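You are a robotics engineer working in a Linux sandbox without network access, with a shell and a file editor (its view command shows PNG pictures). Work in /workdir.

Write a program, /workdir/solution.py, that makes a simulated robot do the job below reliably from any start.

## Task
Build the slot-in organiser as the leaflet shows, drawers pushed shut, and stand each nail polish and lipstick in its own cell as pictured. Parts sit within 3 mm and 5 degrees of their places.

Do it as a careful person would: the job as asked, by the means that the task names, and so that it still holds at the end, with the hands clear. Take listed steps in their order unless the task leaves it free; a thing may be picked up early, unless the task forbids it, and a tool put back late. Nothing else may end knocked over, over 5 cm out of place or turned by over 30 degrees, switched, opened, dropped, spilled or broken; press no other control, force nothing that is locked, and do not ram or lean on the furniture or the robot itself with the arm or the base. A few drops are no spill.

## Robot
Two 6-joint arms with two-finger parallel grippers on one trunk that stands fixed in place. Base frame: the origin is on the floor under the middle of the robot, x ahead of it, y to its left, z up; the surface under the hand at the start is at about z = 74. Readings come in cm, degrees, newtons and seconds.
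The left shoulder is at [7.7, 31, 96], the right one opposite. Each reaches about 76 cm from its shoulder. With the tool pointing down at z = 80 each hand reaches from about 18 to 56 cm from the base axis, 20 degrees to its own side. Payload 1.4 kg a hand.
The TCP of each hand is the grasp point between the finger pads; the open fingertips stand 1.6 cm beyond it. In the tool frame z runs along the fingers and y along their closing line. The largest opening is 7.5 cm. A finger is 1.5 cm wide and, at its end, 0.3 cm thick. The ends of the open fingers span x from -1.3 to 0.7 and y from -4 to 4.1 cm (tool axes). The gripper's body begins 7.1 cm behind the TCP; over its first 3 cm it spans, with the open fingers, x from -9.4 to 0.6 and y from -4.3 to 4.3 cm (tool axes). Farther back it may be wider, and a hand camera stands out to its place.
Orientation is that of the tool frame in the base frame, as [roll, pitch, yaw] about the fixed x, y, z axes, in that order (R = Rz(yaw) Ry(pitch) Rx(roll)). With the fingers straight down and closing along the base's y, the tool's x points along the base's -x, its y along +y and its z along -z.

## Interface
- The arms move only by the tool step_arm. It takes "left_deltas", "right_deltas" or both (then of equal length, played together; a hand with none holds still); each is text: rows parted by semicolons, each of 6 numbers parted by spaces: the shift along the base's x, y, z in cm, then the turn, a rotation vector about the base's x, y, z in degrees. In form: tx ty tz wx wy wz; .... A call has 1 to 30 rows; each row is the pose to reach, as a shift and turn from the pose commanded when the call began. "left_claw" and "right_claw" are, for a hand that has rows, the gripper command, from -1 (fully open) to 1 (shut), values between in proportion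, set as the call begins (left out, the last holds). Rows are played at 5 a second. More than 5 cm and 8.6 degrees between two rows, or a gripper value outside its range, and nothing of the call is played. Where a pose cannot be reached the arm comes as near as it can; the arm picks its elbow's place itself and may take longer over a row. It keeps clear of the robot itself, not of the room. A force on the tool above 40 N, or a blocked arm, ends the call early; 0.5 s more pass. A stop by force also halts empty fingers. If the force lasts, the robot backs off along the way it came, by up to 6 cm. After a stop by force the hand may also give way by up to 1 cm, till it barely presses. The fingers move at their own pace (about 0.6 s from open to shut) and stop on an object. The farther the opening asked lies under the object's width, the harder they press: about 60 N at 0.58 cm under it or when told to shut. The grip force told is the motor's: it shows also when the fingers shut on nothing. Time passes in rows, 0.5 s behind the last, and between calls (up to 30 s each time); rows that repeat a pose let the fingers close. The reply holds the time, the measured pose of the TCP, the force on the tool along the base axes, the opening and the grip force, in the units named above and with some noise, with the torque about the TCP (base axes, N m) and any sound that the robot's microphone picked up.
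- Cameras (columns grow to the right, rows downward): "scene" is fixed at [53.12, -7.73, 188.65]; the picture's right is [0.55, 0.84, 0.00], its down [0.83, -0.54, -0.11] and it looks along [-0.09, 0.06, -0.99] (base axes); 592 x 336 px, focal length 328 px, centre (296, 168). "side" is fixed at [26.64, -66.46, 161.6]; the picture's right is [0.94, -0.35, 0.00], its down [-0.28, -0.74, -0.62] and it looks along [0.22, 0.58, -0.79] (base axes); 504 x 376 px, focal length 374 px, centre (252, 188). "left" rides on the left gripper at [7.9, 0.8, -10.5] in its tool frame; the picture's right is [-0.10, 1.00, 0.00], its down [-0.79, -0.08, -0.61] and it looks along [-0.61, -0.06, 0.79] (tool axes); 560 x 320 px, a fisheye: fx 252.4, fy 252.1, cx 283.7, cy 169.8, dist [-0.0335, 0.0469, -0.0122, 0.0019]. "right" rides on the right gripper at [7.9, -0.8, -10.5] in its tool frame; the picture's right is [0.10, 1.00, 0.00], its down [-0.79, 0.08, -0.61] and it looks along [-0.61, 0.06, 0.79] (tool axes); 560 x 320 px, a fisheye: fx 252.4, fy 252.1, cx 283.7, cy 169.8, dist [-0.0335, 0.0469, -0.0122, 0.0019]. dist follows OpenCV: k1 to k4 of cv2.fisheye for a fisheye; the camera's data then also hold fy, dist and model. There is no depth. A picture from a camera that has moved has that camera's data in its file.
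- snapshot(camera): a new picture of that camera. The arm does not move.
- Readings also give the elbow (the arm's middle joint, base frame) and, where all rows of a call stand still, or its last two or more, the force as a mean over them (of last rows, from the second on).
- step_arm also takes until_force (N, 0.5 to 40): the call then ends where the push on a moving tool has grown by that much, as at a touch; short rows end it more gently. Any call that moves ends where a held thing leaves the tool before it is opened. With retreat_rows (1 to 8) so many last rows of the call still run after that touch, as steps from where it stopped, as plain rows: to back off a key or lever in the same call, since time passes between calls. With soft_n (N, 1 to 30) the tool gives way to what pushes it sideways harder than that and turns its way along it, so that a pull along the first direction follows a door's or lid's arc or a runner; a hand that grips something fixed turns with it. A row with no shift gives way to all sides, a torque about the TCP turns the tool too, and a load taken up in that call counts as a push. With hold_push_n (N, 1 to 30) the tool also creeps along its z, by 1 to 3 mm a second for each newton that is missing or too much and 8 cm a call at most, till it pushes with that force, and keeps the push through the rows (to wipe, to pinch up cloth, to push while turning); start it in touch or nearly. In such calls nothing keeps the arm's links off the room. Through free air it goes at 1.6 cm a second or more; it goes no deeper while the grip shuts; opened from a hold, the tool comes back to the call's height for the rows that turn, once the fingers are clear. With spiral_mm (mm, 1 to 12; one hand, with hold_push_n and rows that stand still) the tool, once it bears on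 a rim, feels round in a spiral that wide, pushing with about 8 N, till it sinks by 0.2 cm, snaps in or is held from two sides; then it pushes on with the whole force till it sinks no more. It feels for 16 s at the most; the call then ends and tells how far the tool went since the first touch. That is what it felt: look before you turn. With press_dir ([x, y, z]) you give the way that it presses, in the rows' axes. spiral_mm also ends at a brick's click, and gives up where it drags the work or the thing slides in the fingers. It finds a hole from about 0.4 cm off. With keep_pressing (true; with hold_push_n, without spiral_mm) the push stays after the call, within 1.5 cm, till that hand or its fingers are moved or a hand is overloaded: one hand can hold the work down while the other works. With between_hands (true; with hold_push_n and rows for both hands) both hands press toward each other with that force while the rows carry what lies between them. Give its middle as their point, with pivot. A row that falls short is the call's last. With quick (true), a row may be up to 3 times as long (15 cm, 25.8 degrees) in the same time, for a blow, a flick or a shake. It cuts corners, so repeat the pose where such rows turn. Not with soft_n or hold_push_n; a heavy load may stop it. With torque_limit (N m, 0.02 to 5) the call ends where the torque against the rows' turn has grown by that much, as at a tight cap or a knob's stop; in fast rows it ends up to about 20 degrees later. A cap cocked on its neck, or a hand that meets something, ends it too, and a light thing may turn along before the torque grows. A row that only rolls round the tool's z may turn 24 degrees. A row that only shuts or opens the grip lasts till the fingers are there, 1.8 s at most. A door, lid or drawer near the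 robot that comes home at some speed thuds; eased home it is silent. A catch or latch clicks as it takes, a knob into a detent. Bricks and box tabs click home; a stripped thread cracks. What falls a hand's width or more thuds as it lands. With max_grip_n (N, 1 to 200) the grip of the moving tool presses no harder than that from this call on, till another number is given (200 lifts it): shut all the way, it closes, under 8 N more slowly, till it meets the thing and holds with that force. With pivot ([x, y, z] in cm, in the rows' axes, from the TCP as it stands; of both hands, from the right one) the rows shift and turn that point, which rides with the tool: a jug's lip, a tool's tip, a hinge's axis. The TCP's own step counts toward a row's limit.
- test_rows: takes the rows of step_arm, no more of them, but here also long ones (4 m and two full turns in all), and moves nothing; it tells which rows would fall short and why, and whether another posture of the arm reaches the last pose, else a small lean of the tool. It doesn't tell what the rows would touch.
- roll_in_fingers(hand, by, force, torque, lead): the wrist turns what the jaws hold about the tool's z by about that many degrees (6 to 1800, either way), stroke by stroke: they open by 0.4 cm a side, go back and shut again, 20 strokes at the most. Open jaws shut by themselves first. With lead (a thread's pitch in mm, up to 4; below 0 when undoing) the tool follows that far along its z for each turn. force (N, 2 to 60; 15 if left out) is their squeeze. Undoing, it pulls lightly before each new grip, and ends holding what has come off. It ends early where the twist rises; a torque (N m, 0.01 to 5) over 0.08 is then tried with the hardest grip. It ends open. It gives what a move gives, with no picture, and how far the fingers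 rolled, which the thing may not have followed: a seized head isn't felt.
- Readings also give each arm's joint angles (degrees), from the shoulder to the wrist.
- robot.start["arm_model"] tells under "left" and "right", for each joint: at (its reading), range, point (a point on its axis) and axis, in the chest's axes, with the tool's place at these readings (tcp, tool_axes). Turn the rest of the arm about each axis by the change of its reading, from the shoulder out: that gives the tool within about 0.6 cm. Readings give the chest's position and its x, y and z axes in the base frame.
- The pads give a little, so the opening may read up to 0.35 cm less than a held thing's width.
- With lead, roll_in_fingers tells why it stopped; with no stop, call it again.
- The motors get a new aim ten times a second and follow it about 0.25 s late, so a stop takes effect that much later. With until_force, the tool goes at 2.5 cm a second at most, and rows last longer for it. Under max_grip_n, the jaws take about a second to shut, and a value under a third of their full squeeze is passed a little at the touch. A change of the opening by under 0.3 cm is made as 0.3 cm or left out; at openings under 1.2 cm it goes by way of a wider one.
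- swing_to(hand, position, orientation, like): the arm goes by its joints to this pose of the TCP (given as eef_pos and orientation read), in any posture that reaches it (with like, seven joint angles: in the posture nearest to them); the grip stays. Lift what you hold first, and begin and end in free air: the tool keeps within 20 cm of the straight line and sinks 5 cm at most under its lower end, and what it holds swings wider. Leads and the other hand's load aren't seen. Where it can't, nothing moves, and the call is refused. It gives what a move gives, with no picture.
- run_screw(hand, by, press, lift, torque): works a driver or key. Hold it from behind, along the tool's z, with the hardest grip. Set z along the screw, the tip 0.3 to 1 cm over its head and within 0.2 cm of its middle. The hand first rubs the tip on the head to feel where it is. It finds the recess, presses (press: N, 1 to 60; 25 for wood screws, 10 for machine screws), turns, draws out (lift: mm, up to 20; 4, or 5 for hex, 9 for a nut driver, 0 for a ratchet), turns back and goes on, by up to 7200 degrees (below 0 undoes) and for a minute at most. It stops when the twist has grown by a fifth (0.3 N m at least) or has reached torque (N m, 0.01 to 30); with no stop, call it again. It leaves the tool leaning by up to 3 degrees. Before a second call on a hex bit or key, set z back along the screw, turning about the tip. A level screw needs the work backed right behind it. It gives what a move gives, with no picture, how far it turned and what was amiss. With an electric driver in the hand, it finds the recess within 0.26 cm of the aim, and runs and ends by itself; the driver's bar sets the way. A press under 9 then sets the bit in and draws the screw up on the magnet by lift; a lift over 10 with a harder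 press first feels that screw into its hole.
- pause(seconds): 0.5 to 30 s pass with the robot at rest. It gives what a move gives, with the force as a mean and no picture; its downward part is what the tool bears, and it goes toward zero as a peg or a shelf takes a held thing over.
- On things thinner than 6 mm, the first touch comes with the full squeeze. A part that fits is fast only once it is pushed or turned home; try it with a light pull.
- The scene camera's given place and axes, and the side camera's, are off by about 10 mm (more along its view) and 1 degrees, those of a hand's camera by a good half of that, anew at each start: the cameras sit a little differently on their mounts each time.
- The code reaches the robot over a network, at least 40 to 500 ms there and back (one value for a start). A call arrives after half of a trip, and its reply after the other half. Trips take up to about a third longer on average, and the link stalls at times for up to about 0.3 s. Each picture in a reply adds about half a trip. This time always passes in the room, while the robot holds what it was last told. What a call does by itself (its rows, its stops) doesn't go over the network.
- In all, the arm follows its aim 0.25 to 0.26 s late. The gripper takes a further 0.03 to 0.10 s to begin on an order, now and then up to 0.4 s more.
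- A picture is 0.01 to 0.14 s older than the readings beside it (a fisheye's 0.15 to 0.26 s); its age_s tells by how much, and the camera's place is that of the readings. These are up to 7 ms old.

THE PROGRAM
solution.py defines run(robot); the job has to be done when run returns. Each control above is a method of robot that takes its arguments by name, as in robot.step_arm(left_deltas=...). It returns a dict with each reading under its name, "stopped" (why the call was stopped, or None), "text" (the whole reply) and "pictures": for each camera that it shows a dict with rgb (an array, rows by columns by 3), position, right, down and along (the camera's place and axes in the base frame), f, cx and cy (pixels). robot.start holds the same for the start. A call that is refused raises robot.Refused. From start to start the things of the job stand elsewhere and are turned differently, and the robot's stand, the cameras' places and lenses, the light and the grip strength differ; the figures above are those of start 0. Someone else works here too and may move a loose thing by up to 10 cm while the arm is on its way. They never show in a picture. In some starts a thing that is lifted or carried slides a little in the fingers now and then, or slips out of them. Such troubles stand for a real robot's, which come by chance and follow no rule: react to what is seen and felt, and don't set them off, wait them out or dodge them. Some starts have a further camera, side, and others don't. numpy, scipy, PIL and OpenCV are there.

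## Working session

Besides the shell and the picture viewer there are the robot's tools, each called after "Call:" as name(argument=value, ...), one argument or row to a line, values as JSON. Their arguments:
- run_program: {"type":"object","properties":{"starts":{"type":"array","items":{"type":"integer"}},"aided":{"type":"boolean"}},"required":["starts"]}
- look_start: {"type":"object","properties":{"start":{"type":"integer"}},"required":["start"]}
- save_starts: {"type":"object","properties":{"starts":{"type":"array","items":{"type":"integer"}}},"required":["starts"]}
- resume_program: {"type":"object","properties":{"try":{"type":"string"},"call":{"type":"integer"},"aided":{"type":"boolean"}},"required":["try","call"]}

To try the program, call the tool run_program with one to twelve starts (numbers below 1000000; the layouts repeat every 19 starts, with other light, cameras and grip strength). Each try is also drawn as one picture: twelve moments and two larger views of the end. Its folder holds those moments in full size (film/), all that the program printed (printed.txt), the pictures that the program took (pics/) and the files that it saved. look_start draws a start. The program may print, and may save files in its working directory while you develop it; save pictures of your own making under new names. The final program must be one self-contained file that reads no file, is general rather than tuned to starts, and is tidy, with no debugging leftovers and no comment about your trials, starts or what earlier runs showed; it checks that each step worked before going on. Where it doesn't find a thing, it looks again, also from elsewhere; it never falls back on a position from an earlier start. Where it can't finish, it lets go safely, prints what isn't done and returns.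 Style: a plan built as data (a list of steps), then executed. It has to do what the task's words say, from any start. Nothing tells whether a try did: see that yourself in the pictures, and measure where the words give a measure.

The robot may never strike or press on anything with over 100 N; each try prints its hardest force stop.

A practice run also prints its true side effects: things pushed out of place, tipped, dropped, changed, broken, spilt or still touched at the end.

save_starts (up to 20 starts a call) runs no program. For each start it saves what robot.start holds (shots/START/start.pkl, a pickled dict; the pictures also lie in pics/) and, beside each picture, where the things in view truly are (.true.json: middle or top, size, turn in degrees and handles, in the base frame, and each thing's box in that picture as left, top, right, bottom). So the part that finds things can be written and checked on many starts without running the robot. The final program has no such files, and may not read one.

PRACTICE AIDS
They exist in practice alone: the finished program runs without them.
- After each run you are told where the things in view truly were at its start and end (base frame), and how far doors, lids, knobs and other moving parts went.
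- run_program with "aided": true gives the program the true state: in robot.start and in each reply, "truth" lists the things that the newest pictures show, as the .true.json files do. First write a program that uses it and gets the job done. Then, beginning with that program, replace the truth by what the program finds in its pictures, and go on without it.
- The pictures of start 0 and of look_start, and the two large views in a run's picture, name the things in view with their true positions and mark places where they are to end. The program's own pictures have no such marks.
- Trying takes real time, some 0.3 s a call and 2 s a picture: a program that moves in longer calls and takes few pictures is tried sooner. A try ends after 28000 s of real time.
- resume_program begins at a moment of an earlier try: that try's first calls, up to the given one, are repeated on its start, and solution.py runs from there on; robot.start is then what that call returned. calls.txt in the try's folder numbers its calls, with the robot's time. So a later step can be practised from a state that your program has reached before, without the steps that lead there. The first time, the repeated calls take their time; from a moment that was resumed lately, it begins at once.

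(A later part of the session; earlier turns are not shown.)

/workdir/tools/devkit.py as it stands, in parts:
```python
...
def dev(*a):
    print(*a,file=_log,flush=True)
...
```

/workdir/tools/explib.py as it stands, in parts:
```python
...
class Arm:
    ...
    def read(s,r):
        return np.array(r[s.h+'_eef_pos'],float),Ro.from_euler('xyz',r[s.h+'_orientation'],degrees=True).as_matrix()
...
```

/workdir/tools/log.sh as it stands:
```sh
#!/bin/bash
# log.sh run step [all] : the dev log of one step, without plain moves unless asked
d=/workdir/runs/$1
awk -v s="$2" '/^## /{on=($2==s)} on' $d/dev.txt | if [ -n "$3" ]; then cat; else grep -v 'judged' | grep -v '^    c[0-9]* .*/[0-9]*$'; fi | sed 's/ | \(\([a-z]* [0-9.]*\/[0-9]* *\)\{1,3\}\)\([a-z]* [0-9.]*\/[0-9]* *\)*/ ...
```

View /workdir/v/m.png

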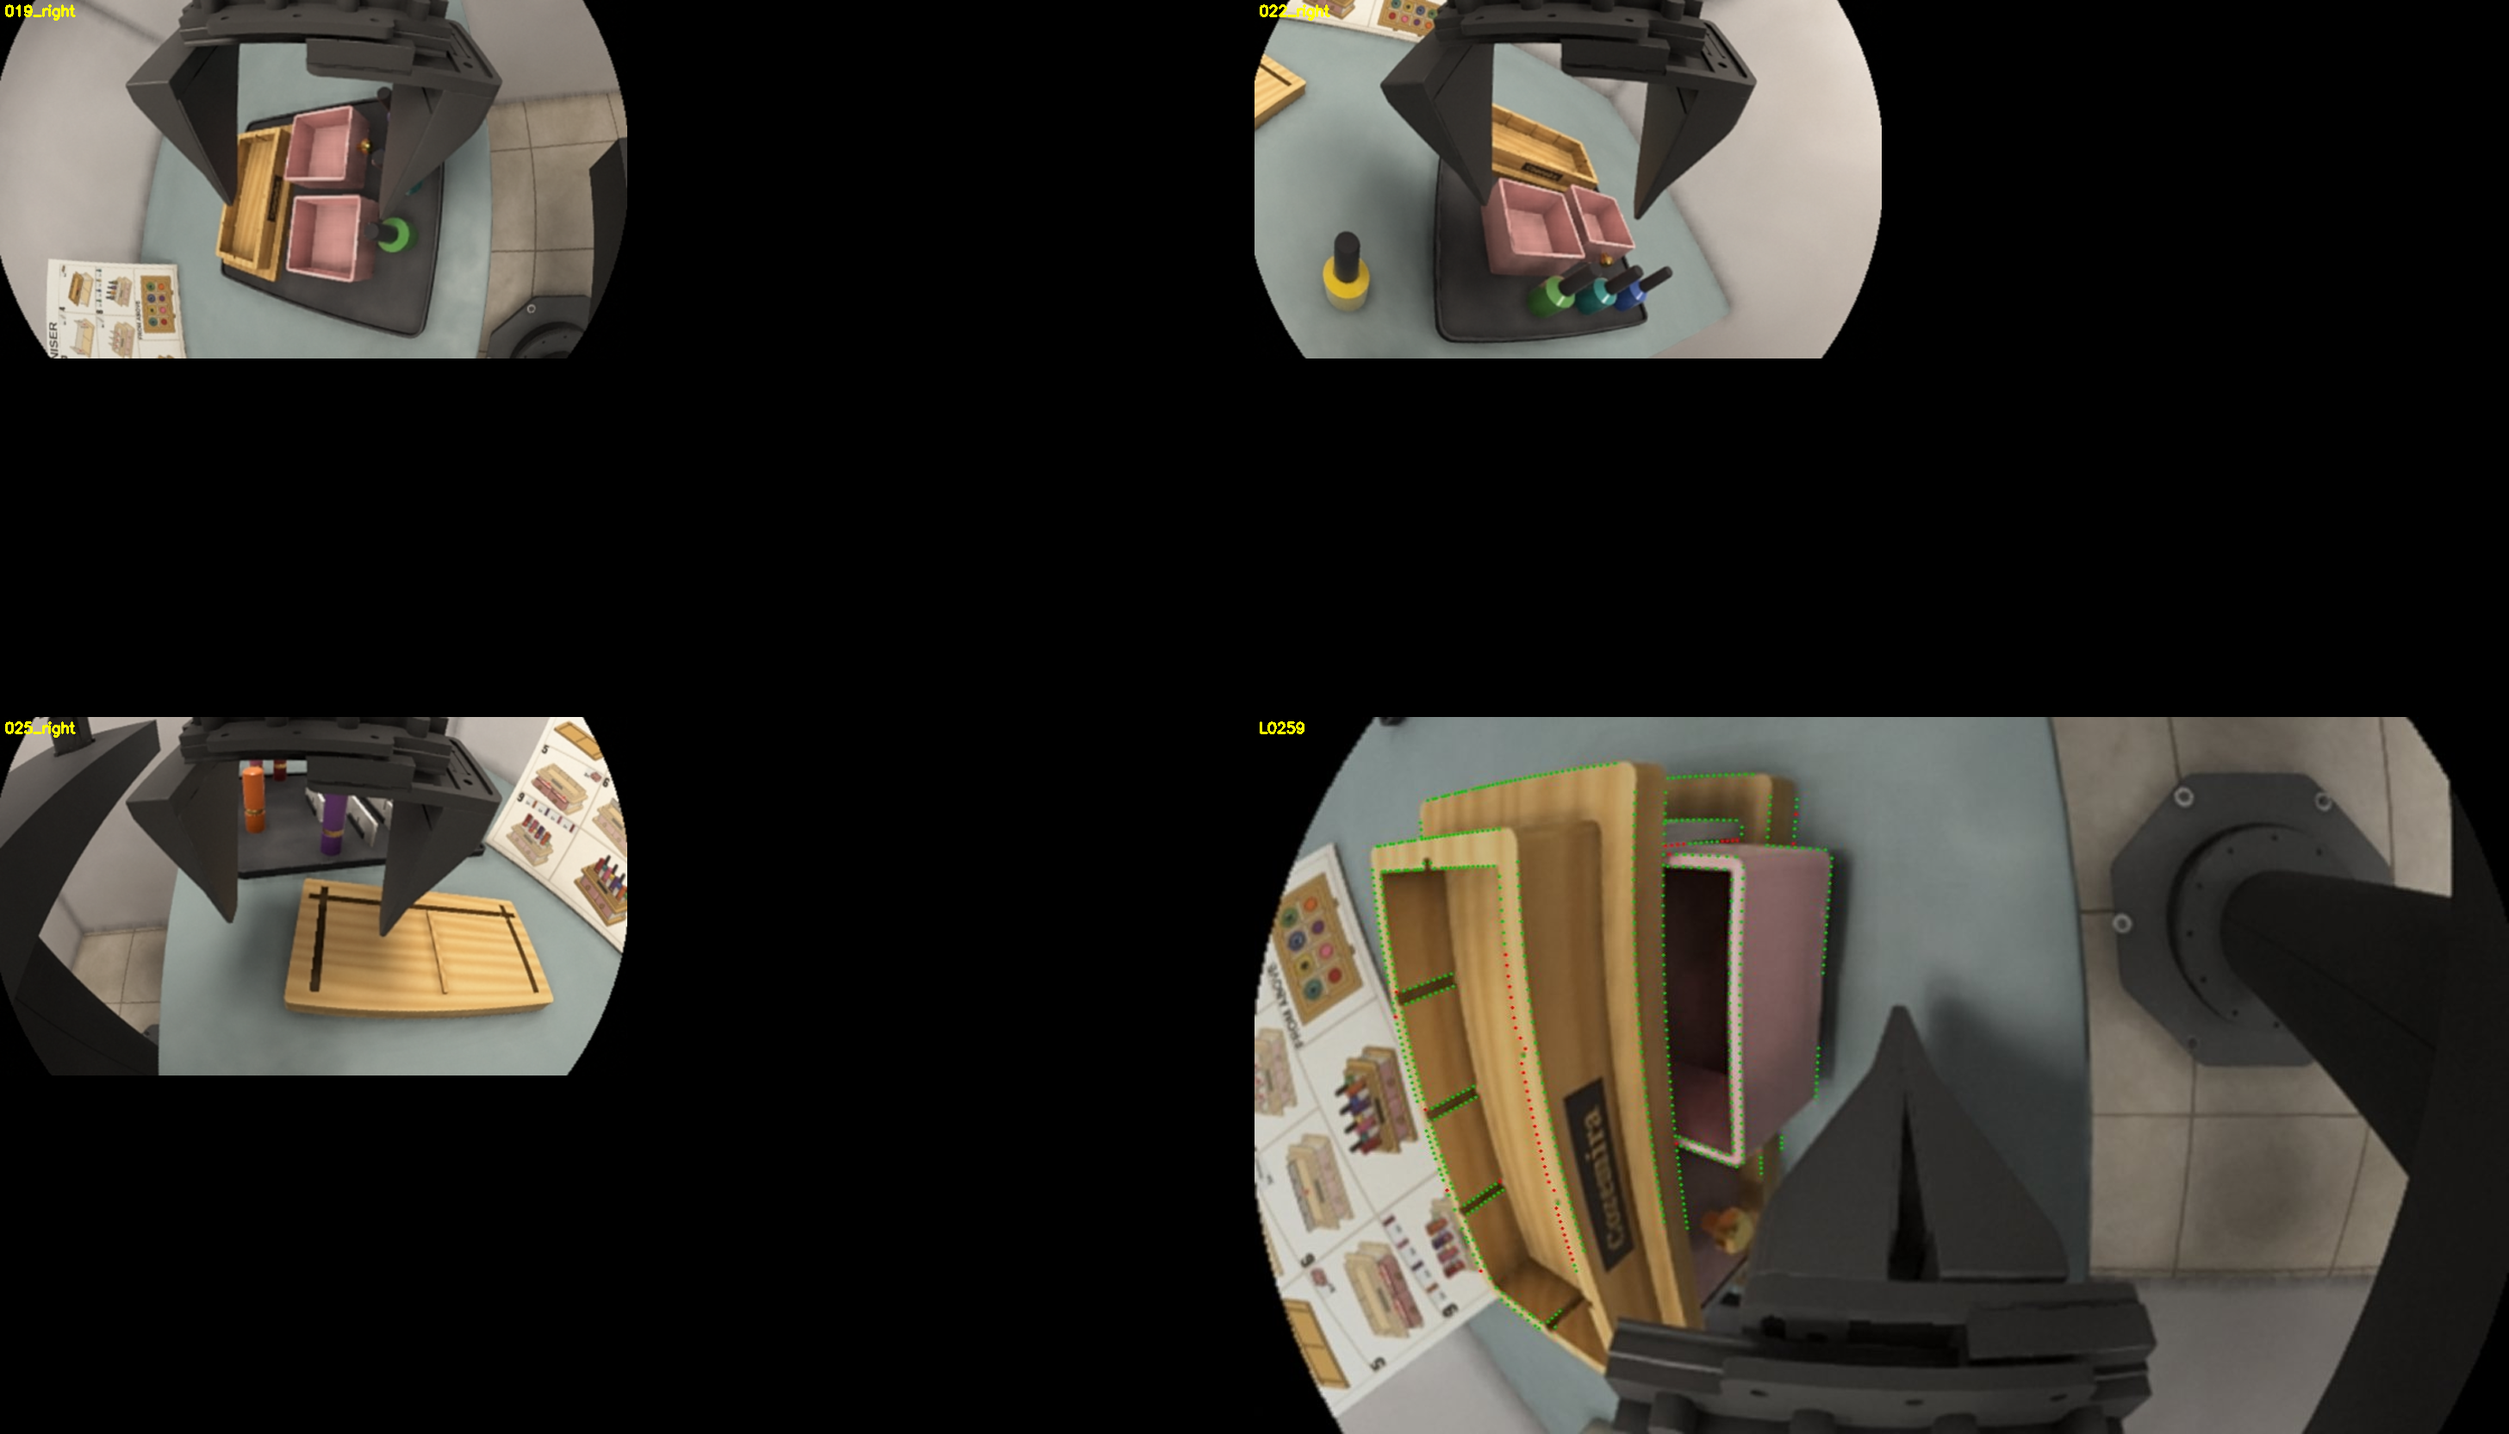

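```bash
cd /workdir; python3 - <<'E'
import glob,re,collections
rows=[]
for d in sorted(glob.glob('runs/04[5-9]_*')+glob.glob('runs/050_*')):
    try: L=open(d+'/dev.txt').read().split('\n')
    except: continue
    cur=[];out=[]
    for l in L:
        if l.startswith('== 1 '): break
        m=re.match(r'\s+facing (\w+) drawer (-?\d+) (-?[\d.]+)',l)
        if m:
            cur.append((int(m[2]),float(m[3])))
            if len(cur)==4:
                out.append(m[1][0]+':'+' '.join(f'{a}={b:.2f}' for a,b in cur if b!=0)); cur=[]
    n=int(d.split('start')[1].split('_')[0])
    rows.append((n%19,n,out))
for r in sorted(rows): print(r[0],r[1],' | '.join(r[2]))
E
sed -n 1,75p src/65_find.py
```

```text
0 95 f:-1=-0.20 179=-0.20 -91=0.80 | s:0=-0.20 -180=-0.20 -90=0.80
0 114 f:-1=-0.20 179=-0.20 -91=0.80 | s:0=-0.20 180=-0.20 -90=0.80
1 96 f:-3=-0.20 -93=0.80 | s:-178=-0.20 | s:-178=-0.20 -88=-0.07 | s:92=0.80 -178=-0.20
1 115 f:-3=-0.20 -93=0.80 | s:-178=-0.20 | s:-179=-0.20 -89=0.16
2 97 f:0=-0.20 -180=-0.20 -90=0.80 | s:0=-0.20 180=-0.20 -90=0.80
2 116 f:2=-0.20 -178=-0.20 -88=0.80 | s:2=-0.20 -178=-0.20 -88=0.80
3 98 f:-3=-0.20 177=-0.20 -93=0.80 | s:-2=-0.20 178=-0.20 -92=0.80
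3 117 f:-4=-0.20 176=-0.20 -94=0.80 | s:-4=-0.20 176=-0.20 -94=0.80
4 99 f:0=-0.20 180=-0.20 -90=0.80 | s:6=-0.20 96=-0.20 -174=0.80 -84=-0.20
4 118 f:4=-0.20 94=-0.20 -176=0.80 -86=-0.20 | s:-1=-0.20 179=-0.20 -91=0.80
5 81 
5 100 f:7=0.80 -83=-0.20 | s:-3=-0.20 177=-0.20 -93=0.80
5 119 f:176=-0.20 -94=0.80 | s:7=0.80 -173=-0.20 -83=-0.20
6 101 f:44=-0.20 -136=-0.20 -46=0.80 | s:171=-0.20 -99=0.80 -9=-0.20
6 120 f:171=-0.20 -99=0.80 -9=-0.20 | s:134=-0.20 -136=-0.20 -46=0.45
7 102 f:-2=-0.20 178=-0.20 -92=0.80 | s:-1=-0.20 179=-0.20 -91=0.80
7 121 f:-2=-0.20 178=-0.20 -92=0.80 | s:-2=-0.20 178=-0.20 -92=0.80
8 103 f:0=-0.20 -180=-0.20 -90=0.80 | s:1=-0.20 -179=-0.20 -89=0.80
8 122 f:-1=-0.20 179=-0.20 -91=0.80 | s:0=-0.20 180=-0.20 -90=0.80
9 104 f:1=-0.20 -179=-0.20 -89=0.80 | s:59=-0.20 149=-0.20 -121=0.80 -31=-0.20
10 105 f:-1=-0.20 -91=0.80 | s:-1=-0.20 179=-0.20 -91=0.80
11 106 f:31=0.80 121=-0.20 -149=-0.20 -59=-0.20 | s:-2=-0.20 178=-0.20 -92=-0.20
11 125 f:30=0.80 -150=-0.20 -60=-0.20 | s:176=-0.20 -94=-0.20 -4=-0.21
12 107 f:2=-0.20 -178=-0.20 -88=0.80 | s:-5=-0.20 85=-0.20 -95=0.80
13 89 
13 89 
13 89 f:173=-0.20 -97=0.80 -7=-0.20 | s:173=-0.20 -97=0.80 -7=-0.20
13 108 f:-5=-0.20 175=-0.20 -95=0.80 | s:175=-0.20 -95=0.80 -5=-0.20
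14 90 f:7=0.80 -173=-0.20 -83=-0.20 | s:3=-0.20 -177=-0.20 -87=0.80
14 109 f:1=-0.20 -179=-0.20 -89=0.80 | s:6=0.80 -174=-0.20 -84=-0.20
15 91 f:1=-0.20 -179=-0.20 -89=0.80 | s:57=0.80 147=-0.20 -123=-0.20 -33=-0.20
15 110 f:0=-0.20 -180=-0.20 -90=0.80 | s:57=0.80 -123=-0.20 -33=-0.20
15 110 f:0=-0.20 -180=-0.20 -90=0.80 | s:57=0.80 -123=-0.20 -33=-0.20
16 92 f:0=-0.20 180=-0.20 -90=0.80 | s:0=-0.20 180=-0.20 -90=0.80
16 111 f:0=-0.20 180=-0.20 -90=0.80 | s:0=-0.20 -180=-0.20 -90=0.80
17 93 f:3=-0.20 -177=-0.20 -87=0.80 | s:3=-0.20 -177=-0.20 -87=0.80
17 112 f:3=-0.20 -177=-0.20 -87=0.80 | s:3=-0.20 -177=-0.20 -87=0.80
18 94 f:174=-0.20 -96=0.80 -6=-0.20 | s:173=-0.20 -97=0.80 -7=-0.20
18 113 f:-7=-0.20 173=-0.20 -97=0.68 | s:-4=-0.20 176=-0.20 -94=0.80


# ----------------------------------------------------------------------------------------------
# Finding things in a whole picture
# ----------------------------------------------------------------------------------------------

WORK_AREA, REACH = box(20, 85, -80, 70, 0, 0)[:, :2], 75.0
TABLE_COLOUR = np.array([138.0, 150.0, 147.0], np.float32)


def table_tint(picture):
    """How the table's colour in a picture differs from its true one; nothing if little of the table shows."""
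    spots = apply(inv(picture.T), list(itertools.product(range(38, 80), range(-70, 70), [TABLE])))
    pixels = picture.project(spots)
    colours = picture.colours(pixels[picture.inside(pixels) & (spots[:, 2] > 1)])
    colours = colours[(colours.max(1) > 80) & (colours[:, 0] < 1.15 * colours[:, 1])]
    if len(colours) < 500:
        return []
    usual = np.median(colours, 0)
    for _ in range(6):
        ratio = np.log((colours + 1) / (usual + 1))
        level = ratio.mean(1)
        weight = np.exp(-((ratio - level[:, None]) ** 2).sum(1) / 0.06**2 - (level / 0.35) ** 2) + 1e-9
        usual = weight @ colours / weight.sum()
    return [(usual / TABLE_COLOUR).astype(np.float32)]


def disc(radius):
    return cv2.getStructuringElement(cv2.MORPH_ELLIPSE, (2 * radius + 1,) * 2)


def without_notches(image):
    """An image in which each patch is filled to its convex outline, as a bottle is where its cap hides it."""
    for outline in cv2.findContours(np.uint8(image > 0.5), cv2.RETR_EXTERNAL, cv2.CHAIN_APPROX_SIMPLE)[0]:
        cv2.fillConvexPoly(image, cv2.convexHull(outline), 1.0)
    return image


@functools.lru_cache
def samples(shape, grown):
    """Points on the convex surface round a shape, each with the normals on both its sides and its size: on the faces
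    if the shape is not grown, else on its edges."""
    middle, rows = shape.skin.mean(0), []
    skin = middle + (shape.skin - middle) * (1 + 2 * grown / np.ptp(shape.skin, axis=0))
    hull = ConvexHull(skin)
    for index, (triangle, normal) in enumerate(zip(skin[hull.simplices], hull.equations[:, :3])):
        area = np.linalg.norm(np.cross(*np.diff(triangle, axis=0))) / 2
        count = round(100 * area / hull.area + 0.4)
        for k in range(0 if grown else count):
            depth, across = math.sqrt((k + 0.5) / count), 0.618 * (k + index) % 1
            rows.append(np.r_[np.array([1 - depth, depth * across, depth * (1 - across)]) @ triangle, normal, -normal, area / count])
        for corner, neighbour in enumerate(hull.neighbors[index] if grown else ()):
            a, b = np.delete(triangle, corner, 0)
            count, other = math.ceil(math.dist(a, b) / 1.5), hull.equations[neighbour, :3]
            if neighbour > index and normal @ other < 0.999:
                rows += [np.r_[a + (k + 0.5) / count * (b - a), normal, other, math.dist(a, b) / count] for k in range(count)]
    return np.split(np.float32(rows), (3, 6, 9), axis=1)


class Search:
    """One picture taken from a known place, and the parts of it that are hidden or already accounted for."""

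    def __init__(self, world, picture, T):
        self.world, self.picture, self.T, self.back = world, picture, T, inv(T)
        self.view = Body(picture, Node(T))
        self.pixels = np.stack(np.meshgrid(*map(np.arange, picture.size)), -1)
        ground = self.ground(self.pixels, TABLE + 2)[..., :2]
        self.area = picture.inside(self.pixels, 1) & ((ground > WORK_AREA[0]) & (ground < WORK_AREA[1])).all(-1)
        self.screens = [Body(Gripper(arm.opening), Node(arm.T)) for arm in world.arms]
        self.hidden = ~picture.inside(self.pixels, 1)
        self.taken, self.owned, self.pale = np.zeros((3, *self.area.shape), bool)
        for arm, screen in zip(world.arms, self.screens):
            for lump in screen.what.lumps:
                self.hidden |= self.mask(apply(arm.T, lump.points), 2)
            for ball in arm.balls(arm.T, arm.opening):
```

```bash
cd /workdir; grep -n "def likeness" -B32 -A22 src/30_shapes.py src/20_cam.py src/40_fit.py | cut -d- -f3- | cut -c1-170; sed -n 75,125p src/65_find.py; sed -n 250,274p src/65_find.py
```

```text
# ----------------------------------------------------------------------------------------------
# Fitting shapes to the edges in pictures
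# ----------------------------------------------------------------------------------------------


# Hue, its leeway and the least saturation of each paint.
PAINTS = {"red": (359, 7, 0.52), "orange": (21, 7, 0.56), "yellow": (51, 9, 0.5), "green": (106, 18, 0.33),
          "teal": (177, 14, 0.36), "blue": (226, 8, 0.4), "purple": (285, 18, 0.27), "pink": (343, 7, 0.3)}


src/40_fit.py:11:def likeness(material, rgb, faint=False):
    """How much each colour looks like the material, from 0 to 1; it may be allowed to look faint, as it does in
    glare and in shade."""
    r, g, b = rgb[..., 0], rgb[..., 1], rgb[..., 2]
    top, low = rgb.max(-1) + 1, rgb.min(-1) + 1
    if material == "wood":
        return ramp((r - b) / top, 0.17, 0.3) * ramp((g - b) / (np.abs(r - b) + 1), 0.25, 0.38) * ramp(r + 40 * faint, 40, 70)
    if material == "white":
        return ramp(low / top + 0.08 * faint, 0.66, 0.8) * ramp(top + 40 * faint, 65, 105) * ramp(r / (g + 1), 0.93, 0.97)
    if material == "rose":
        return ramp((r - g) / top, 0.06, 0.14) * ramp((g - b) / (np.abs(r - b) + 1), 0.45, 0.3) * ramp(r + 30 * faint, 60, 90)
    if material == "table":
        green = ramp((g - r) / top, 0.02, 0.05) * ramp(np.abs(g - b) / top, 0.09, 0.05)
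        return green * ramp(low / top, 0.7, 0.8) * ramp(top, 65, 85) * ramp(top, 225, 200)
    if material == "dark":
        return ramp(top, 125, 85) * ramp(top - low, 45, 25)
    hue, leeway, saturation = PAINTS[material]
    off = np.abs(wrap(np.degrees(np.arctan2(math.sqrt(3) * (g - b), 2 * r - g - b)) - hue))
    if faint:
        return ramp(1 - low / top, 0.1, 0.2) * ramp(off, 3 * leeway, 2 * leeway)
    return ramp(1 - low / top, saturation - 0.14, saturation) * ramp(off, 1.8 * leeway, leeway) * ramp(top, 25, 45)


            for ball in arm.balls(arm.T, arm.opening):
                if ball[3] > 2 and np.linalg.norm(ball[:3] - T[:3, 3]) > 18:
                    self.hidden |= self.mask(ball[:3] + 0.75 * ball[3] * corners(box(-1, 1, -1, 1, -1, 1)))

    def ground(self, pixels, height):
        """Where the rays of pixels meet a level plane."""
        rays = self.picture.rays(pixels) @ self.T[:3, :3].T
        return self.T[:3, 3] + rays * (height - self.T[2, 3]) / np.minimum(rays[..., 2:], -0.05)

    def over_table(self, mask):
        """Those pixels of a mask that look at the table, within the arms' reach and beside the fixtures."""
        points = self.ground(self.pixels[mask], TABLE + 1)
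        near = cdist(points, [arm.foot for arm in self.world.arms]).min(1) < REACH
        free = [gaps_to_boxes(np.c_[points, 0 * near], each.T, each.shape.boxes) > 0 for each in self.world.fixtures]
        return self.pixels[mask][np.all([self.world.on_table(points) > -2, near, *free], 0)]

    def figure(self, points):
        """The outline, in pixels, of the convex body round points of the room."""
        P = apply(self.back, points)
        if self.picture.fisheye:
            P = ((P[:, None] + P) / 2).reshape(-1, 3)
        P = P[P[:, 2] > 0.5]
        return cv2.convexHull(self.picture.project(P).astype(np.float32))[:, 0] if len(P) > 2 else None

    def mask(self, points, wider=0):
        mask, figure = np.zeros(self.area.shape, np.uint8), self.figure(points)
        if figure is not None:
            cv2.fillConvexPoly(mask, np.rint(np.clip(figure, -3000, 3000)).astype(np.int32), 1)
        return cv2.dilate(mask, disc(wider)) > 0

    def claim(self, thing):
        """Marks the pixels that a known thing may cover as taken, and those that have its colour too as owned. A fixture
        owns every pale patch that reaches into its middle."""
        points = thing.shape.skin if isinstance(thing.shape, Round) else corners(thing.shape.hull)
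        if thing in self.world.fixtures:
            points = (thing.shape.skin - thing.middle) * (0.8, 0.8, 0.6) + thing.middle
            points = points[ConvexHull(points).vertices]
        mask = self.mask(apply(thing.T, points), 1)
        self.owned[mask] |= likeness(thing.shape.material, self.picture.rgb[mask]) > 0.2
        if thing in self.world.fixtures:
            patches, _ = ndimage.label(likeness("white", self.picture.rgb) > 0.5)
            self.pale |= cv2.dilate(np.uint8(np.isin(patches, patches[mask]) & (patches > 0)), disc(2)) > 0
        self.taken |= mask

    def from_above(self, image, height):
        """An image of the picture laid out on a level plane: one cell for each centimetre of x and y."""
        spots = np.stack(np.meshgrid(np.arange(100), np.arange(200) - 100, [height], indexing="ij"), -1)[:, :, 0]
        P = apply(self.back, spots)
        pixels = self.picture.project(P)
        shown = self.picture.inside(pixels, 1) & (P[..., 2] > 1)
        return np.uint8(shown & (self.picture.colours(pixels, np.float32(image * ~self.hidden)) > 0.5))

    def sample(self, thing, T, points):
        """The colours at points of a thing that stands at T, or None if they are mostly out of sight. A knob cannot
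        be told from what stands behind it."""
        P = apply(self.back @ T, points)
        pixels = self.picture.project(P)
        shown = self.picture.inside(pixels) & (P[:, 2] > 1) & ~thing.shape.hides(apply(inv(T), self.T[:3, 3]), points)
        shown &= self.picture.colours(pixels, np.float32(self.hidden | self.taken & (thing.shape is DRAWER))) < 0.1
        for other in self.world.near(T[:3, 3]):
            if other is not thing:
                shown &= ~other.shape.hides(apply(inv(other.T), self.T[:3, 3]), apply(inv(other.T) @ T, points))
        return self.picture.colours(pixels[shown]) if shown.mean() > 0.3 else None

    def slotted(self, thing, T):
        """How plainly each slot of a flat part at T stands out from the face on both its sides."""
        face = math.copysign(thing.shape.hull[1, 1] + 0.02, apply(inv(T), self.T[:3, 3])[1])
        for (x0, _, z0), (x1, _, z1) in thing.shape.cuts:
            lines = [self.sample(thing, T, np.linspace((x, face, z0 + 0.4), (x, face, z1 - 0.4), 8))
                     for x in (x0 + x1) / 2 + np.linspace(-0.9, 0.9, 13)]
            if all(line is not None for line in lines):
                colours = np.array([line.mean(0) for line in lines])
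                steps = [np.abs(colours[4:9] - beside).sum(1) for beside in (colours[:5], colours[8:])]
                yield np.minimum(*steps).max() / colours.max(0).sum()

    def facing(self, thing, T):
```

```bash
cd /workdir; bash tools/log.sh 050_start117 18 all | cut -c1-220 | head -70; cat runs/050_start117/printed.txt | tail -5
```

```text
## 18 fit_in teal polish 0
  SEIZE right ways 0 cost 2.1 [0.0 0.0 5.8] tool tilt 15
    c376 t743 l n24 at[21.0 42.5 103.0] off[0.09 -0.08 -0.08 0.1 -0.2 -0.1] F[-1 0 -0] w1.60/0
    c377 t747 r n30 at[26.8 -23.5 89.8] off[0.00 0.00 0.00 0.0 0.0 0.0] F[-0 0 -0] w7.47/0 right hand out of reach, approached as far as the arm can: row 14 (row 14: the arm would meet the robot's bod
FAILED the right arm could not go on
== f18_0 call 377 cpu 57
## 18 fit_in teal polish 1
    c378 t748 r n8 at[26.9 -23.6 89.8] off[0.00 0.00 0.00 0.0 0.0 0.0] F[-1 0 -0] w7.47/0 right hand out of reach, approached as far as the arm can: row 2 (row 2: the arm would meet the robot's body; 
FAILED the right arm could not go on
== f18_1 call 378 cpu 57
## 18 fit_in teal polish 2
    c379 t748 r n8 at[26.9 -23.6 89.8] off[0.00 0.00 0.00 0.0 0.0 0.0] F[-0 0 -0] w7.47/0 right hand out of reach, approached as far as the arm can: row 1 (row 1: the arm would meet the robot's body; 
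FAILED the right arm could not go on
== f18_2 call 379 cpu 57
## 18 fit_in teal polish 3
    c380 t749 r n8 at[26.9 -23.6 89.8] off[0.00 0.00 0.00 0.0 0.0 0.0] F[-0 0 -0] w7.47/0 right hand out of reach, approached as far as the arm can: row 1 (row 1: the arm would meet the robot's body; 
FAILED the right arm could not go on
== f18_3 call 380 cpu 57
## 18 fit_in teal polish 4
    c381 t750 r n8 at[26.9 -23.6 89.8] off[0.00 0.00 0.00 0.0 0.0 0.0] F[-1 -0 -0] w7.47/0 right hand out of reach, approached as far as the arm can: row 2 (row 2: the arm would meet the robot's body;
FAILED the right arm could not go on
== f18_4 call 381 cpu 58
## 18 fit_in teal polish 5
    c382 t751 r n8 at[26.9 -23.6 89.8] off[0.00 0.00 0.00 0.0 0.0 0.0] F[0 -0 -0] w7.47/0 right hand out of reach, approached as far as the arm can: row 1 (row 1: the arm would meet the robot's body; 
FAILED the right arm could not go on
== f18_5 call 382 cpu 58
## 18 fit_in teal polish 6
    c383 t752 r n8 at[26.9 -23.6 89.8] off[0.00 0.00 0.00 0.0 0.0 0.0] F[-0 0 -0] w7.47/0 right hand out of reach, approached as far as the arm can: row 1 (row 1: the arm would meet the robot's body; 
FAILED the right arm could not go on
== f18_6 call 383 cpu 58
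## 18 fit_in teal polish 7
    c384 t752 r n8 at[26.9 -23.6 89.8] off[0.00 0.00 0.00 0.0 0.0 0.0] F[-0 0 -1] w7.47/0 right hand out of reach, approached as far as the arm can: row 1 (row 1: the arm would meet the robot's body; 
FAILED the right arm could not go on
== f18_7 call 384 cpu 58
## 18 fit_in teal polish 8
    c385 t754 r n8 at[26.9 -23.6 89.8] off[0.00 0.00 0.00 0.0 0.0 0.0] F[-0 1 0] w7.47/0 right hand out of reach, approached as far as the arm can: row 2 (row 2: the arm would meet the robot's body; 
FAILED the right arm could not go on
== end call 385 cpu 58
F 19 c385 the right arm could not go on
F 19 c386 the right arm could not go on
F 19 c387 the right arm could not go on
F 20 c446 the blue polish does not sit in its place
done to 99
```

```bash
cd /workdir; sed -n 95,260p src/60_world.py; grep "c377 \|c378 \|c38[5-9] \|c390 " runs/050_start117/dev.txt | cut -c1-420; grep -n "^37[6-9]\|^38[5-9]" runs/050_start117/calls.txt | cut -c1-700
```

```text
        self.robot = robot
        self.left, self.right = self.arms = [Arm(name, robot.start) for name in ("left", "right")]
        self.things = {name: Thing(name, shape) for name, shape in SHAPES.items()}
        self.fixtures, self.lost, self.top, self.tints, self.scene_shift = [], [], None, {}, np.zeros(3)
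        self.site, self.rack_home, self.rack_near, self.kept_free = None, None, None, np.zeros((0, 4))

    def __getitem__(self, name):
        return self.things[name]

    def other(self, arm):
        return self.left if arm is self.right else self.right

    def known(self):
        return [thing for thing in self.things.values() if thing.at is not None]

    def trays(self):
        return [thing for thing in self.known() if thing.shape in (TRAY, RACK)]

    def small(self):
        """The bottles and drawers that stand about."""
        return [thing for thing in self.known() if thing.on is None and thing.name in POLISHES + LIPSTICKS + DRAWERS]

    def near(self, point, count=6, reach=22.0):
        """The things that stand next to a point."""
        things = [thing for thing in self.known() if not thing.held]
        far = {thing: gaps_to_boxes(np.r_[point, 0][None], thing.T, thing.shape.hull[None])[0] for thing in things}
        return [thing for thing in sorted(things, key=far.get)[:count] if far[thing] < reach]

    def shaded(self, thing):
        """Whether a thing is the base or a panel under the deck."""
        deck = self["deck"]
        below = thing.shape in (BASE, BACK, SIDE) and deck.at is not None and deck.centre[2] > thing.centre[2] + 2
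        return below and np.linalg.norm(deck.centre - thing.centre) < 14

    def floor(self, point):
        """The height of what a thing stands on at a point."""
        on_tray = any((np.abs(apply(inv(tray.T), point)[:2]) < tray.shape.hull[1, :2]).all() for tray in self.trays())
        return TABLE + TRAY_FLOOR * on_tray

    def on_table(self, points):
        """How far points lie inside the table's edge."""
        return -(points[..., :2] @ self.top[:, :2].T + self.top[:, 2]).max(-1)

    def play(self, arm, readings, push=(0, 0, 0), spot=(0, 0, 0), rest=0, claw=None, nudges=()):
        """Takes a hand through readings, one for each row, while its push changes to the one given; nudges add
        to the push row by row."""
        shares = np.r_[np.minimum(1, np.arange(1, len(readings) + 1) / min(len(readings), 5)), np.ones(rest)][:, None]
        pushes, spots = arm.push + shares * (push - arm.push), arm.spot + shares * (spot - arm.spot)
        pushes[:len(nudges)] += np.reshape(nudges, (-1, 3))
        rows = [arm.sent]
        for T in map(arm.command, list(readings) + [readings[-1]] * rest, pushes, spots):
            count = 1 + int(max(np.array(apart(rows[-1], T)) / LONGEST_ROW))
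            rows += [blend(rows[-1], T, (k + 1) / count) for k in range(count)]
        arm.push, arm.spot, arm.aim = np.array(push, float), np.array(spot, float), readings[-1]
        for first in range(1, len(rows), 30):
            self._send(arm, rows[first:first + 30], claw)

    def _send(self, arm, rows, claw):
        deltas = [np.r_[T[:3, 3] - arm.sent[:3, 3], rotvec(T[:3, :3] @ arm.sent[:3, :3].T)] for T in rows]
        arguments = {arm.name + "_deltas": ";".join(" ".join(f"{v:.4f}" for v in row) for row in deltas)}
        if claw is not None:
            arguments[arm.name + "_claw"] = claw
        self._order(arm, rows[-1], self.robot.step_arm, arguments)

    def _order(self, arm, last, control, arguments):
        try:
            reply = control(**arguments)
        except self.robot.Refused as refusal:
            arm.aim = arm.read.copy()
            raise Blocked(str(refusal)) from refusal
        for each in self.arms:
            each.take(reply)
        arm.sent = last
        if reply["stopped"] or "as far as the arm can" in reply["text"]:
            arm.aim, arm.push, arm.trim, arm.adrift = arm.read.copy(), np.zeros(3), np.zeros(3), True
            arm.sent = arm.read.copy() if reply["stopped"] else arm.command(arm.read, arm.push, arm.spot)
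            raise Blocked(reply["stopped"] or f"the {arm.name} arm could not go on")

    def move(self, arm, poses, pace=1.0, turning=4.0, rest=2, **pushing):
        """Moves a hand through true poses, on straight lines."""
        self.play(arm, paced(arm.aim, [arm.reading(T) for T in poses], pace, turning), rest=rest, **pushing)

    def glide(self, arm, poses, pace=1.0, turning=4.0, learning=0.5):
        """Moves a hand through free air, and learns by how much it misses its aim."""
        self.move(arm, poses, pace, turning, rest=3)
        miss = arm.aim[:3, 3] - arm.read[:3, 3]
        if np.linalg.norm(miss) > 1.4:
            self.back_off(arm)
            raise Failed(f"something is in the way of the {arm.name} hand")
        arm.trim = np.clip(arm.trim + learning * miss, -0.7, 0.7)

    def back_off(self, arm):
        """Raises a hand into free air and there names its pose outright, as the shifts may have drifted from it."""
        self.move(arm, [arm.within_reach(shift(z=2) @ arm.T)], 0.6)
        angles = Rotation.from_matrix(arm.sent[:3, :3]).as_euler("xyz", degrees=True)
        arm.adrift = False
        self._order(arm, arm.sent, self.robot.swing_to, {"hand": arm.name, "position": arm.sent[:3, 3].tolist(),
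                                                         "orientation": angles.tolist(), "like": arm.angles})

    def relax(self, arm, kept=0.0):
        """Lets a hand stay where it has got to, with only a share of its push."""
        self.play(arm, [blend(arm.aim, arm.read, share) for share in (0.5, 1)], kept * arm.push, arm.spot, rest=1)

    def grip(self, arm, opening):
        """Sets the fingers to an opening; at 0 they shut on what is between them."""
        if not opening or abs(opening - arm.opening) > 0.3:
            claw = float(np.clip(1 - 2 * opening / 7.55, -1, 1))
            self.play(arm, [arm.aim], arm.push, arm.spot, rest=1 if opening > arm.opening else 3, claw=claw)

    def picture(self, camera, balance=False):
        picture = Picture(self.robot.snapshot(camera=camera)["pictures"][camera])
        if balance:
            self.tints.setdefault(camera, []).extend(table_tint(picture))
        if self.tints.get(camera):
            picture.balance(np.median(self.tints[camera], 0))
        return picture

    def calibrate(self, arm, pictures):
        """Finds where a hand's camera sits, from the outline of its fingers at given openings."""
        node, tool, fit = Node(arm.given_mount), Node(np.eye(4)), Fit()
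        fit.tie(node, None, arm.given_mount, [0.55, 0.55, 0.55, 0.45, 0.45, 0.45])
        for picture, opening in pictures:
            fit.see(Body(picture, node), [Body(Fingers(opening), tool)])
        fit.sweep(40).sweep(10).refine()
        arm.mount = node.T
        return fit.support()[0] > 0.8

    def gaps(self, balls, but=()):
        """For each ball the distance (up to 5) to the table, the walls, the trunk and what no hand holds."""
        least = np.min([balls[:, 2] - balls[:, 3] - TABLE, trunk_gaps(balls, balls[:, 3]) + 0.5]
                       + [arm.wall_gaps(balls, balls[:, 3]) for arm in self.arms], 0)
        return self.gaps_to_things(balls, but, least)

    def gaps_to_things(self, balls, but=(), least=5.0):
        least = np.minimum(least, np.full(len(balls), 5.0))
        for thing in self.known() + self.fixtures:
            if thing not in but and not thing.held:
                T = thing.T
                close = gaps_to_boxes(balls, T, thing.shape.hull[None]) < least
                least[close] = np.minimum(least[close], gaps_to_boxes(balls[close], T, thing.shape.boxes))
        return least

    def implausible(self, thing, T):
        """How far a thing at a pose would sink into others, float over them or lie beyond the table's edge."""
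        gap = self.gaps(moved(T, thing.balls), [thing] + self.fixtures).min()
        return ramp(-gap, 0.3, 1.5) + ramp(gap, 0.8, 4.0) + ramp(self.on_table(apply(T, thing.middle)), 0, -3)

    def room(self, poses, balls, but=()):
        """The least gap that balls riding on each of many poses leave to what stands about."""
        points = np.swapaxes(poses[:, :3, :3] @ balls[:, :3].T, 1, 2) + poses[:, None, :3, 3]
        every = np.c_[points.reshape(-1, 3), np.tile(balls[:, 3], len(poses))]
        return self.gaps(every, but).reshape(len(poses), len(balls)).min(1)

    def look(self, arms, things):
        """Takes a picture with each of these hands and fits the hands and these things to them."""
        return sighting(self, {arm: self.hand_picture(arm) for arm in arms}, things)

    def hand_picture(self, arm, balance=False):
        picture = self.picture(arm.name, balance)
        arm.read = picture.T @ inv(arm.given_mount)
        return picture


class Sight:
    """Pictures of the hands' cameras taken at one moment, and what they tell about hands and things. With `wider`
    over 1, the hands and what they hold are sought farther from where they are taken to be."""
    c377 t747 r n30 at[26.8 -23.5 89.8] off[0.00 0.00 0.00 0.0 0.0 0.0] F[-0 0 -0] w7.47/0 right hand out of reach, approached as far as the arm can: row 14 (row 14: the arm would meet the robot's body
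    c378 t748 r n8 at[26.9 -23.6 89.8] off[0.00 0.00 0.00 0.0 0.0 0.0] F[-1 0 -0] w7.47/0 right hand out of reach, approached as far as the arm can: row 2 (row 2: the arm would meet the robot's body; 
    c385 t754 r n8 at[26.9 -23.6 89.8] off[0.00 0.00 0.00 0.0 0.0 0.0] F[-0 1 0] w7.47/0 right hand out of reach, approached as far as the arm can: row 2 (row 2: the arm would meet the robot's body; 
    c386 t754 r n8 at[26.9 -23.6 89.8] off[0.00 0.00 0.00 0.0 0.0 0.0] F[-0 -0 -0] w7.47/0 right hand out of reach, approached as far as the arm can: row 1 (row 1: the arm would meet the robot's body; 
    c387 t755 r n8 at[26.9 -23.6 90.2] off[0.00 0.00 0.00 0.0 0.0 0.0] F[-1 1 -0] w7.47/0 right hand out of reach, approached as far as the arm can: row 2 (row 2: the arm would meet the robot's body; 
    c388 t758 r n8 at[26.7 -23.6 92.4] off[-0.16 0.06 0.17 0.1 0.2 -0.1] F[0 0 -0] w7.47/0
376:376 743.2 s step_arm
377:377 746.6 s step_arm
378:378 747.6 s step_arm
379:379 748.4 s step_arm
385:385 753.5 s step_arm
386:386 754.3 s step_arm
387:387 755.3 s step_arm
388:388 757.5 s step_arm
389:389 758.2 s swing_to
```

```bash
cd /workdir; cat src/50_arm.py
```

```text
# ----------------------------------------------------------------------------------------------
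# The arms
# ----------------------------------------------------------------------------------------------

DOWN = turn(y=180)
LIMITS = np.array([[-148, 173], [-88, 118], [22, 175], [-88, 88], [2, 178], [-118, 118]], float)
UPPER_ARM, FOREARM, ELBOW_SET = 26.4, math.hypot(24.5, 6), math.degrees(math.atan2(6, 24.5))
WRIST = np.array([-4.4, 0, -16.63])
STIFFNESS = np.array([80, 80, 80, 10, 10, 10]) * RAD  # N m for a degree that a joint trails its command
FRICTION = np.array([0.12, 0.33, 0.12, 0.18, 0.2, 0.22])  # degrees that a joint trails as it moves
REST = np.array([-40.0, -15.0, 105.0, 80.0, 90.0, 0.0])


@functools.lru_cache
def hand_balls(opening):
    """Balls (x, y, z, radius) that fill the fingers, the gripper and its camera, in the tool's axes."""
    x0, x1, thick, z = np.array(FINGER)[::-1].T
    balls = []
    for at in (1.4, 0.9, 0.4, -0.3, -1.1, -2.1, -3.3, -4.7, -6.2):
        radius, low, high = np.interp(at, z, thick) / 2, np.interp(at, z, x0), np.interp(at, z, x1)
        across = np.linspace(low + radius, high - radius, max(3, round((high - low) / (2.2 * radius + 0.3))))
        balls += [(x, side * (opening / 2 + radius), at, radius) for x in across for side in (-1, 1)]
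    balls += [(x, y, -8.6, 1.7) for x in (-7.9, -5.6, -3.2, -0.9) for y in (-3.2, -1.1, 1.1, 3.2)]
    balls += [(-4.4, y, -12, 3.6) for y in (-1.5, 1.5)] + [(2, 0, -12.5, 2.4), (5, 0, -13, 2.4), (8.5, 0, -11.5, 2.9)]
    return np.array(balls + [(*WRIST, 4.6)])


BULK = np.array([(x, y, -8.6, 1.7) for x in (-7.9, -0.9) for y in (-3.2, 3.2)] + [(8.5, 0, -11.5, 2.9), (-4.4, 0, -12, 4.6)])


def trunk_gaps(points, radii):
    """The distance from balls to the plate that the arms stand on."""
    ahead, above = points[..., 0] - 16.0, points[..., 2] - 88.5
    return np.hypot(np.maximum(ahead, 0), np.maximum(above, 0)) + np.minimum(np.maximum(ahead, above), 0) - radii


class Arm:
    """One arm: its kinematics, its readings, and how far the hand truly lies from them."""

    def __init__(self, name, start):
        self.name, self.side = name, 1 if name == "right" else -1
        self.foot, self.wall = np.array([6.0, -30.0 * self.side, 96.0]), -100.0 * self.side
        self.take(start)
        self.aim, self.sent = self.read.copy(), self.read.copy()
        self.joints, self.drag = self.solve(self.read)[0], np.zeros(6)
        self.push, self.spot, self.trim = np.zeros(3), np.zeros(3), np.zeros(3)
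        self.lens = Picture(start["pictures"][name])
        self.given_mount = inv(self.read) @ self.lens.T
        self.mount = self.given_mount.copy()
        self.looks, self.errors = np.zeros((0, 4, 4)), np.zeros((0, 6))
        self.doubt = np.diag([0.5, 0.5, 0.5, 2.2, 2.2, 2.2]) ** 2
        self.seen_at = self.read.copy()
        self.holds, self.adrift = None, False

    def take(self, reply):
        """Takes over the readings of a reply."""
        angles = reply[self.name + "_orientation"]
        self.read = pose(reply[self.name + "_eef_pos"], Rotation.from_euler("xyz", angles, degrees=True).as_matrix())
        self.opening = reply[self.name + "_grip_width"]
        self.squeeze = reply[self.name + "_gripper_force"]
        self.force = np.array(reply[self.name + "_wrist_force"], float)
        self.angles = reply[self.name + "_joint angles"]

    def solve(self, T):
        """Joint angles for one pose or many, and the slack to the limits of reach (about cm; below 0 if beyond)."""
        R = T[..., :3, :3]
        W = T[..., :3, 3] + R @ WRIST - self.foot
        phi = np.arctan2(W[..., 1], W[..., 0])
        c, s = np.cos(phi), np.sin(phi)
        out, across = c[..., None] * R[..., 0, :] + s[..., None] * R[..., 1, :], c[..., None] * R[..., 1, :]
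        across = across - s[..., None] * R[..., 0, :]
        pitch = np.arctan2(-out[..., 2], -R[..., 2, 2])
        swing, roll = np.arcsin(np.clip(across[..., 2], -1, 1)), np.arctan2(-across[..., 0], across[..., 1])
        r, z = np.hypot(W[..., 0], W[..., 1]) - 2 + 7.4 * np.sin(pitch), W[..., 2] + 7.4 * np.cos(pitch)
        a, b, far = UPPER_ARM, FOREARM, np.hypot(r, z)
        span = np.minimum(far, a + b - 0.15)
        shoulder = np.arctan2(r, z) - np.arccos(np.clip((a * a + span * span - b * b) / (2 * a * span), -1, 1))
        elbow = np.arccos(np.clip((span * span - a * a - b * b) / (2 * a * b), -1, 1)) + ELBOW_SET * RAD
        q = np.stack([self.side * phi, shoulder, elbow, pitch - shoulder - elbow + math.pi,
                      math.pi / 2 - self.side * swing, -self.side * roll], -1) / RAD
        room = np.minimum(q - LIMITS[:, 0] + (0, 0, 90, 0, 0, 0), LIMITS[:, 1] - q).min(-1)
        return q, np.minimum(a + b - far, room / 5)

    def slack(self, true):
        """How far one true pose or many are from the limits of reach, from the trunk and from the wall. The limits hold
        for the readings as well."""
        T = self.reading(true)
        bulk = BULK[:, :3] @ np.swapaxes(T[..., :3, :3], -1, -2) + T[..., None, :3, 3]
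        gaps = np.minimum(trunk_gaps(bulk, BULK[:, 3]) + 0.5, self.wall_gaps(bulk, BULK[:, 3]) - 1)
        return np.min([self.solve(true)[1], self.solve(T)[1], gaps.min(-1)], 0)

    def wall_gaps(self, points, radii):
        """The distance from balls to the wall at this arm's end of the table; the links need more room there."""
        return self.side * (points[..., 1] - self.wall) - radii - np.where(radii > 4, 5.5, 1)

    def links(self, q):
        """The tool's pose for joint angles, and the places of shoulder, elbow, forearm's end and wrist."""
        plane, pitch = rot((0, 0, self.side * q[0])), q[1] + q[2] + q[3] - 180
        parts = [(0, (2, 0, 0)), (q[1], (0, 0, UPPER_ARM)), (q[1] + q[2] - 90, (24.5, 0, 6)), (pitch, (0, 0, -7.4))]
        points = self.foot + np.cumsum([plane @ rot((0, angle, 0)) @ part for angle, part in parts], 0)
        R = plane @ rot((0, pitch, 0)) @ rot((self.side * (90 - q[4]), 0, 0)) @ rot((0, 0, -self.side * q[5]))
        R = R @ DOWN[:3, :3]
        return pose(points[3] - R @ WRIST, R), points

    def jacobian(self, q):
        """The shift (cm) and turn (degrees) of the tool for a degree of each joint, in the room's axes."""
        T, points = self.links(q)
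        plane = rot((0, 0, self.side * q[0]))
        swing = plane @ rot((0, q[1] + q[2] + q[3] - 180, 0))[:, 0]
        axes = np.array([self.side * UP, *[plane[:, 1]] * 3, -self.side * swing, self.side * T[:3, 2]])
        levers = T[:3, 3] - np.array([self.foot, *points, points[3]])
        return np.vstack([np.cross(axes, levers).T * RAD, axes.T])

    def command(self, read, push, spot):
        """The pose to ask for so that the soft joints get to a reading against their friction, bear what the hand
        holds and push with a force (room axes) at a spot (tool axes)."""
        q = np.clip(self.solve(read)[0], *LIMITS.T)
        self.drag, self.joints = np.clip(self.drag + (q - self.joints) / 0.15, -1, 1), q
        forces = [(push, spot)]
        if self.holds:
            forces.append((self.holds.weight * UP, apply(self.holds.at, self.holds.middle)))
        J = self.jacobian(q)
        torque = sum(force @ J[:3] / RAD + np.cross(read[:3, :3] @ at, force) @ J[3:] for force, at in forces) / 100
        trimmed = self.solve(pose(self.trim) @ read)[0]
        return self.links(np.clip(trimmed + FRICTION * self.drag + torque / STIFFNESS, *LIMITS.T))[0]

    def balls(self, T, opening):
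        """Balls round the hand and the links of the arm, in the room."""
        shoulder, elbow, end, _ = self.links(self.solve(T)[0])[1]
        links = np.vstack([np.linspace(shoulder, elbow, 5)[2:], np.linspace(elbow, end, 6)[1:]])
        return np.vstack([moved(T, hand_balls(round(opening, 1))), np.c_[links, np.full(len(links), 4.6)]])

    def laden(self, T):
        """Balls round the arm as it is now and what it holds, at another pose."""
        load = [moved(T @ self.holds.at, self.holds.balls)] if self.holds else []
        return np.vstack([self.balls(T, self.opening)] + load)

    def plane(self, T):
        """The turn of the plane that the arm works in at a pose."""
        W = apply(T, WRIST) - self.foot
        return rot((0, 0, math.atan2(W[1], W[0]) / RAD))

    def error(self, read):
        """The error to expect at one reading or amid many, in the axes of the arm's plane: near the last look the
        one seen there, else a mean in which recent looks from like poses count most."""
        if not len(self.looks):
            return np.zeros(6)
        unlike = (((self.looks - read.reshape(-1, 4, 4).mean(0))[:, :3] / (1.4, 1.4, 1.4, 15)) ** 2).sum((1, 2))
        weights = 1 / (0.3 + unlike + np.arange(len(unlike))[::-1] / 60) ** 2
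        return self.errors[-1] + ramp(unlike[-1], 0.3, 1.5) * (weights @ self.errors / weights.sum() - self.errors[-1])

    def true(self, read):
        """The true pose for a reading."""
        plane, error = self.plane(read), self.error(read)
        return pose(read[:3, 3] + plane @ error[:3], rot(plane @ error[3:]) @ read[:3, :3])

    def reading(self, true):
        """The readings at which the hand has one true pose or many."""
        read = np.array(true)
        for _ in range(3 if read.ndim == 2 else 1):
            W, error = read[..., :3, 3] + read[..., :3, :3] @ WRIST - self.foot, self.error(read)
            phi = np.arctan2(W[..., 1], W[..., 0])
            c, s, zero = np.cos(phi), np.sin(phi), 0 * phi
            plane = np.stack([c, -s, zero, s, c, zero, zero, zero, zero + 1], -1).reshape(np.shape(phi) + (3, 3))
            read[..., :3, 3] = true[..., :3, 3] - plane @ error[:3]
            read[..., :3, :3] = plane @ rot(-error[3:]) @ np.swapaxes(plane, -1, -2) @ true[..., :3, :3]
        return read

    @property
    def T(self):
        return self.true(self.read)

    def spread(self, wider=1.0):
        """The covariance of the true pose, in the tool's axes; it grows with the way since the last look."""
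        far, angle = np.array(apart(self.seen_at, self.read)) + 8 * (wider - 1)
        shifted, turned = min(0.5, 0.06 + 0.015 * far + 0.005 * angle), min(1.6, 0.2 + 0.025 * far + 0.012 * angle)
        grown = self.doubt + np.diag([shifted] * 3 + [turned] * 3) ** 2 * wider**2
        return rotated(grown, self.read[:3, :3].T @ self.plane(self.read))

    def learn(self, true, covariance):
        """Takes over a true pose that was seen."""
        back = self.plane(self.read).T
        error = np.r_[back @ (true[:3, 3] - self.read[:3, 3]), back @ rotvec(true[:3, :3] @ self.read[:3, :3].T)]
        self.looks, self.errors = np.vstack([self.looks, self.read[None]]), np.vstack([self.errors, error])
        self.doubt, self.seen_at = rotated(covariance, back @ self.read[:3, :3]), self.read.copy()

    def outward(self, T, lean):
        """A pose leant about its TCP so that the fingers point away from the arm's foot."""
        way = unit((T[:3, 3] - self.foot) * (1, 1, 0))
        return about(T[:3, 3], lean * np.cross(way, UP)) @ T

    def within_reach(self, T):
        """A true pose, leant outward as little as it takes to reach it."""
        leant = np.array([self.outward(T, lean) for lean in range(0, 42, 2)])
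        return leant[np.argmax(np.minimum(self.slack(leant), 1.2))]


def paced(start, poses, pace, turning):
    """One pose for each row along a list of poses: at most `pace` cm and `turning` degrees from row to row."""
    poses = [start] + list(poses)
    costs = [max(far / pace, angle / turning, 1e-6) for far, angle in map(apart, poses, poses[1:])]
    marks = np.r_[0, np.cumsum(costs)]
    count = max(1, math.ceil(marks[-1] - 1e-3))
    if count > 3:
        speeds = np.r_[0.3, 0.7, np.ones(count - 2), 0.7, 0.3]
    else:
        speeds = np.ones(count)
    rows = []
    for mark in np.cumsum(speeds) / speeds.sum() * marks[-1]:
        k = min(np.searchsorted(marks, mark), len(costs))
        rows.append(blend(poses[k - 1], poses[k], min(1.0, (mark - marks[k - 1]) / costs[k - 1])))
    return rows
```

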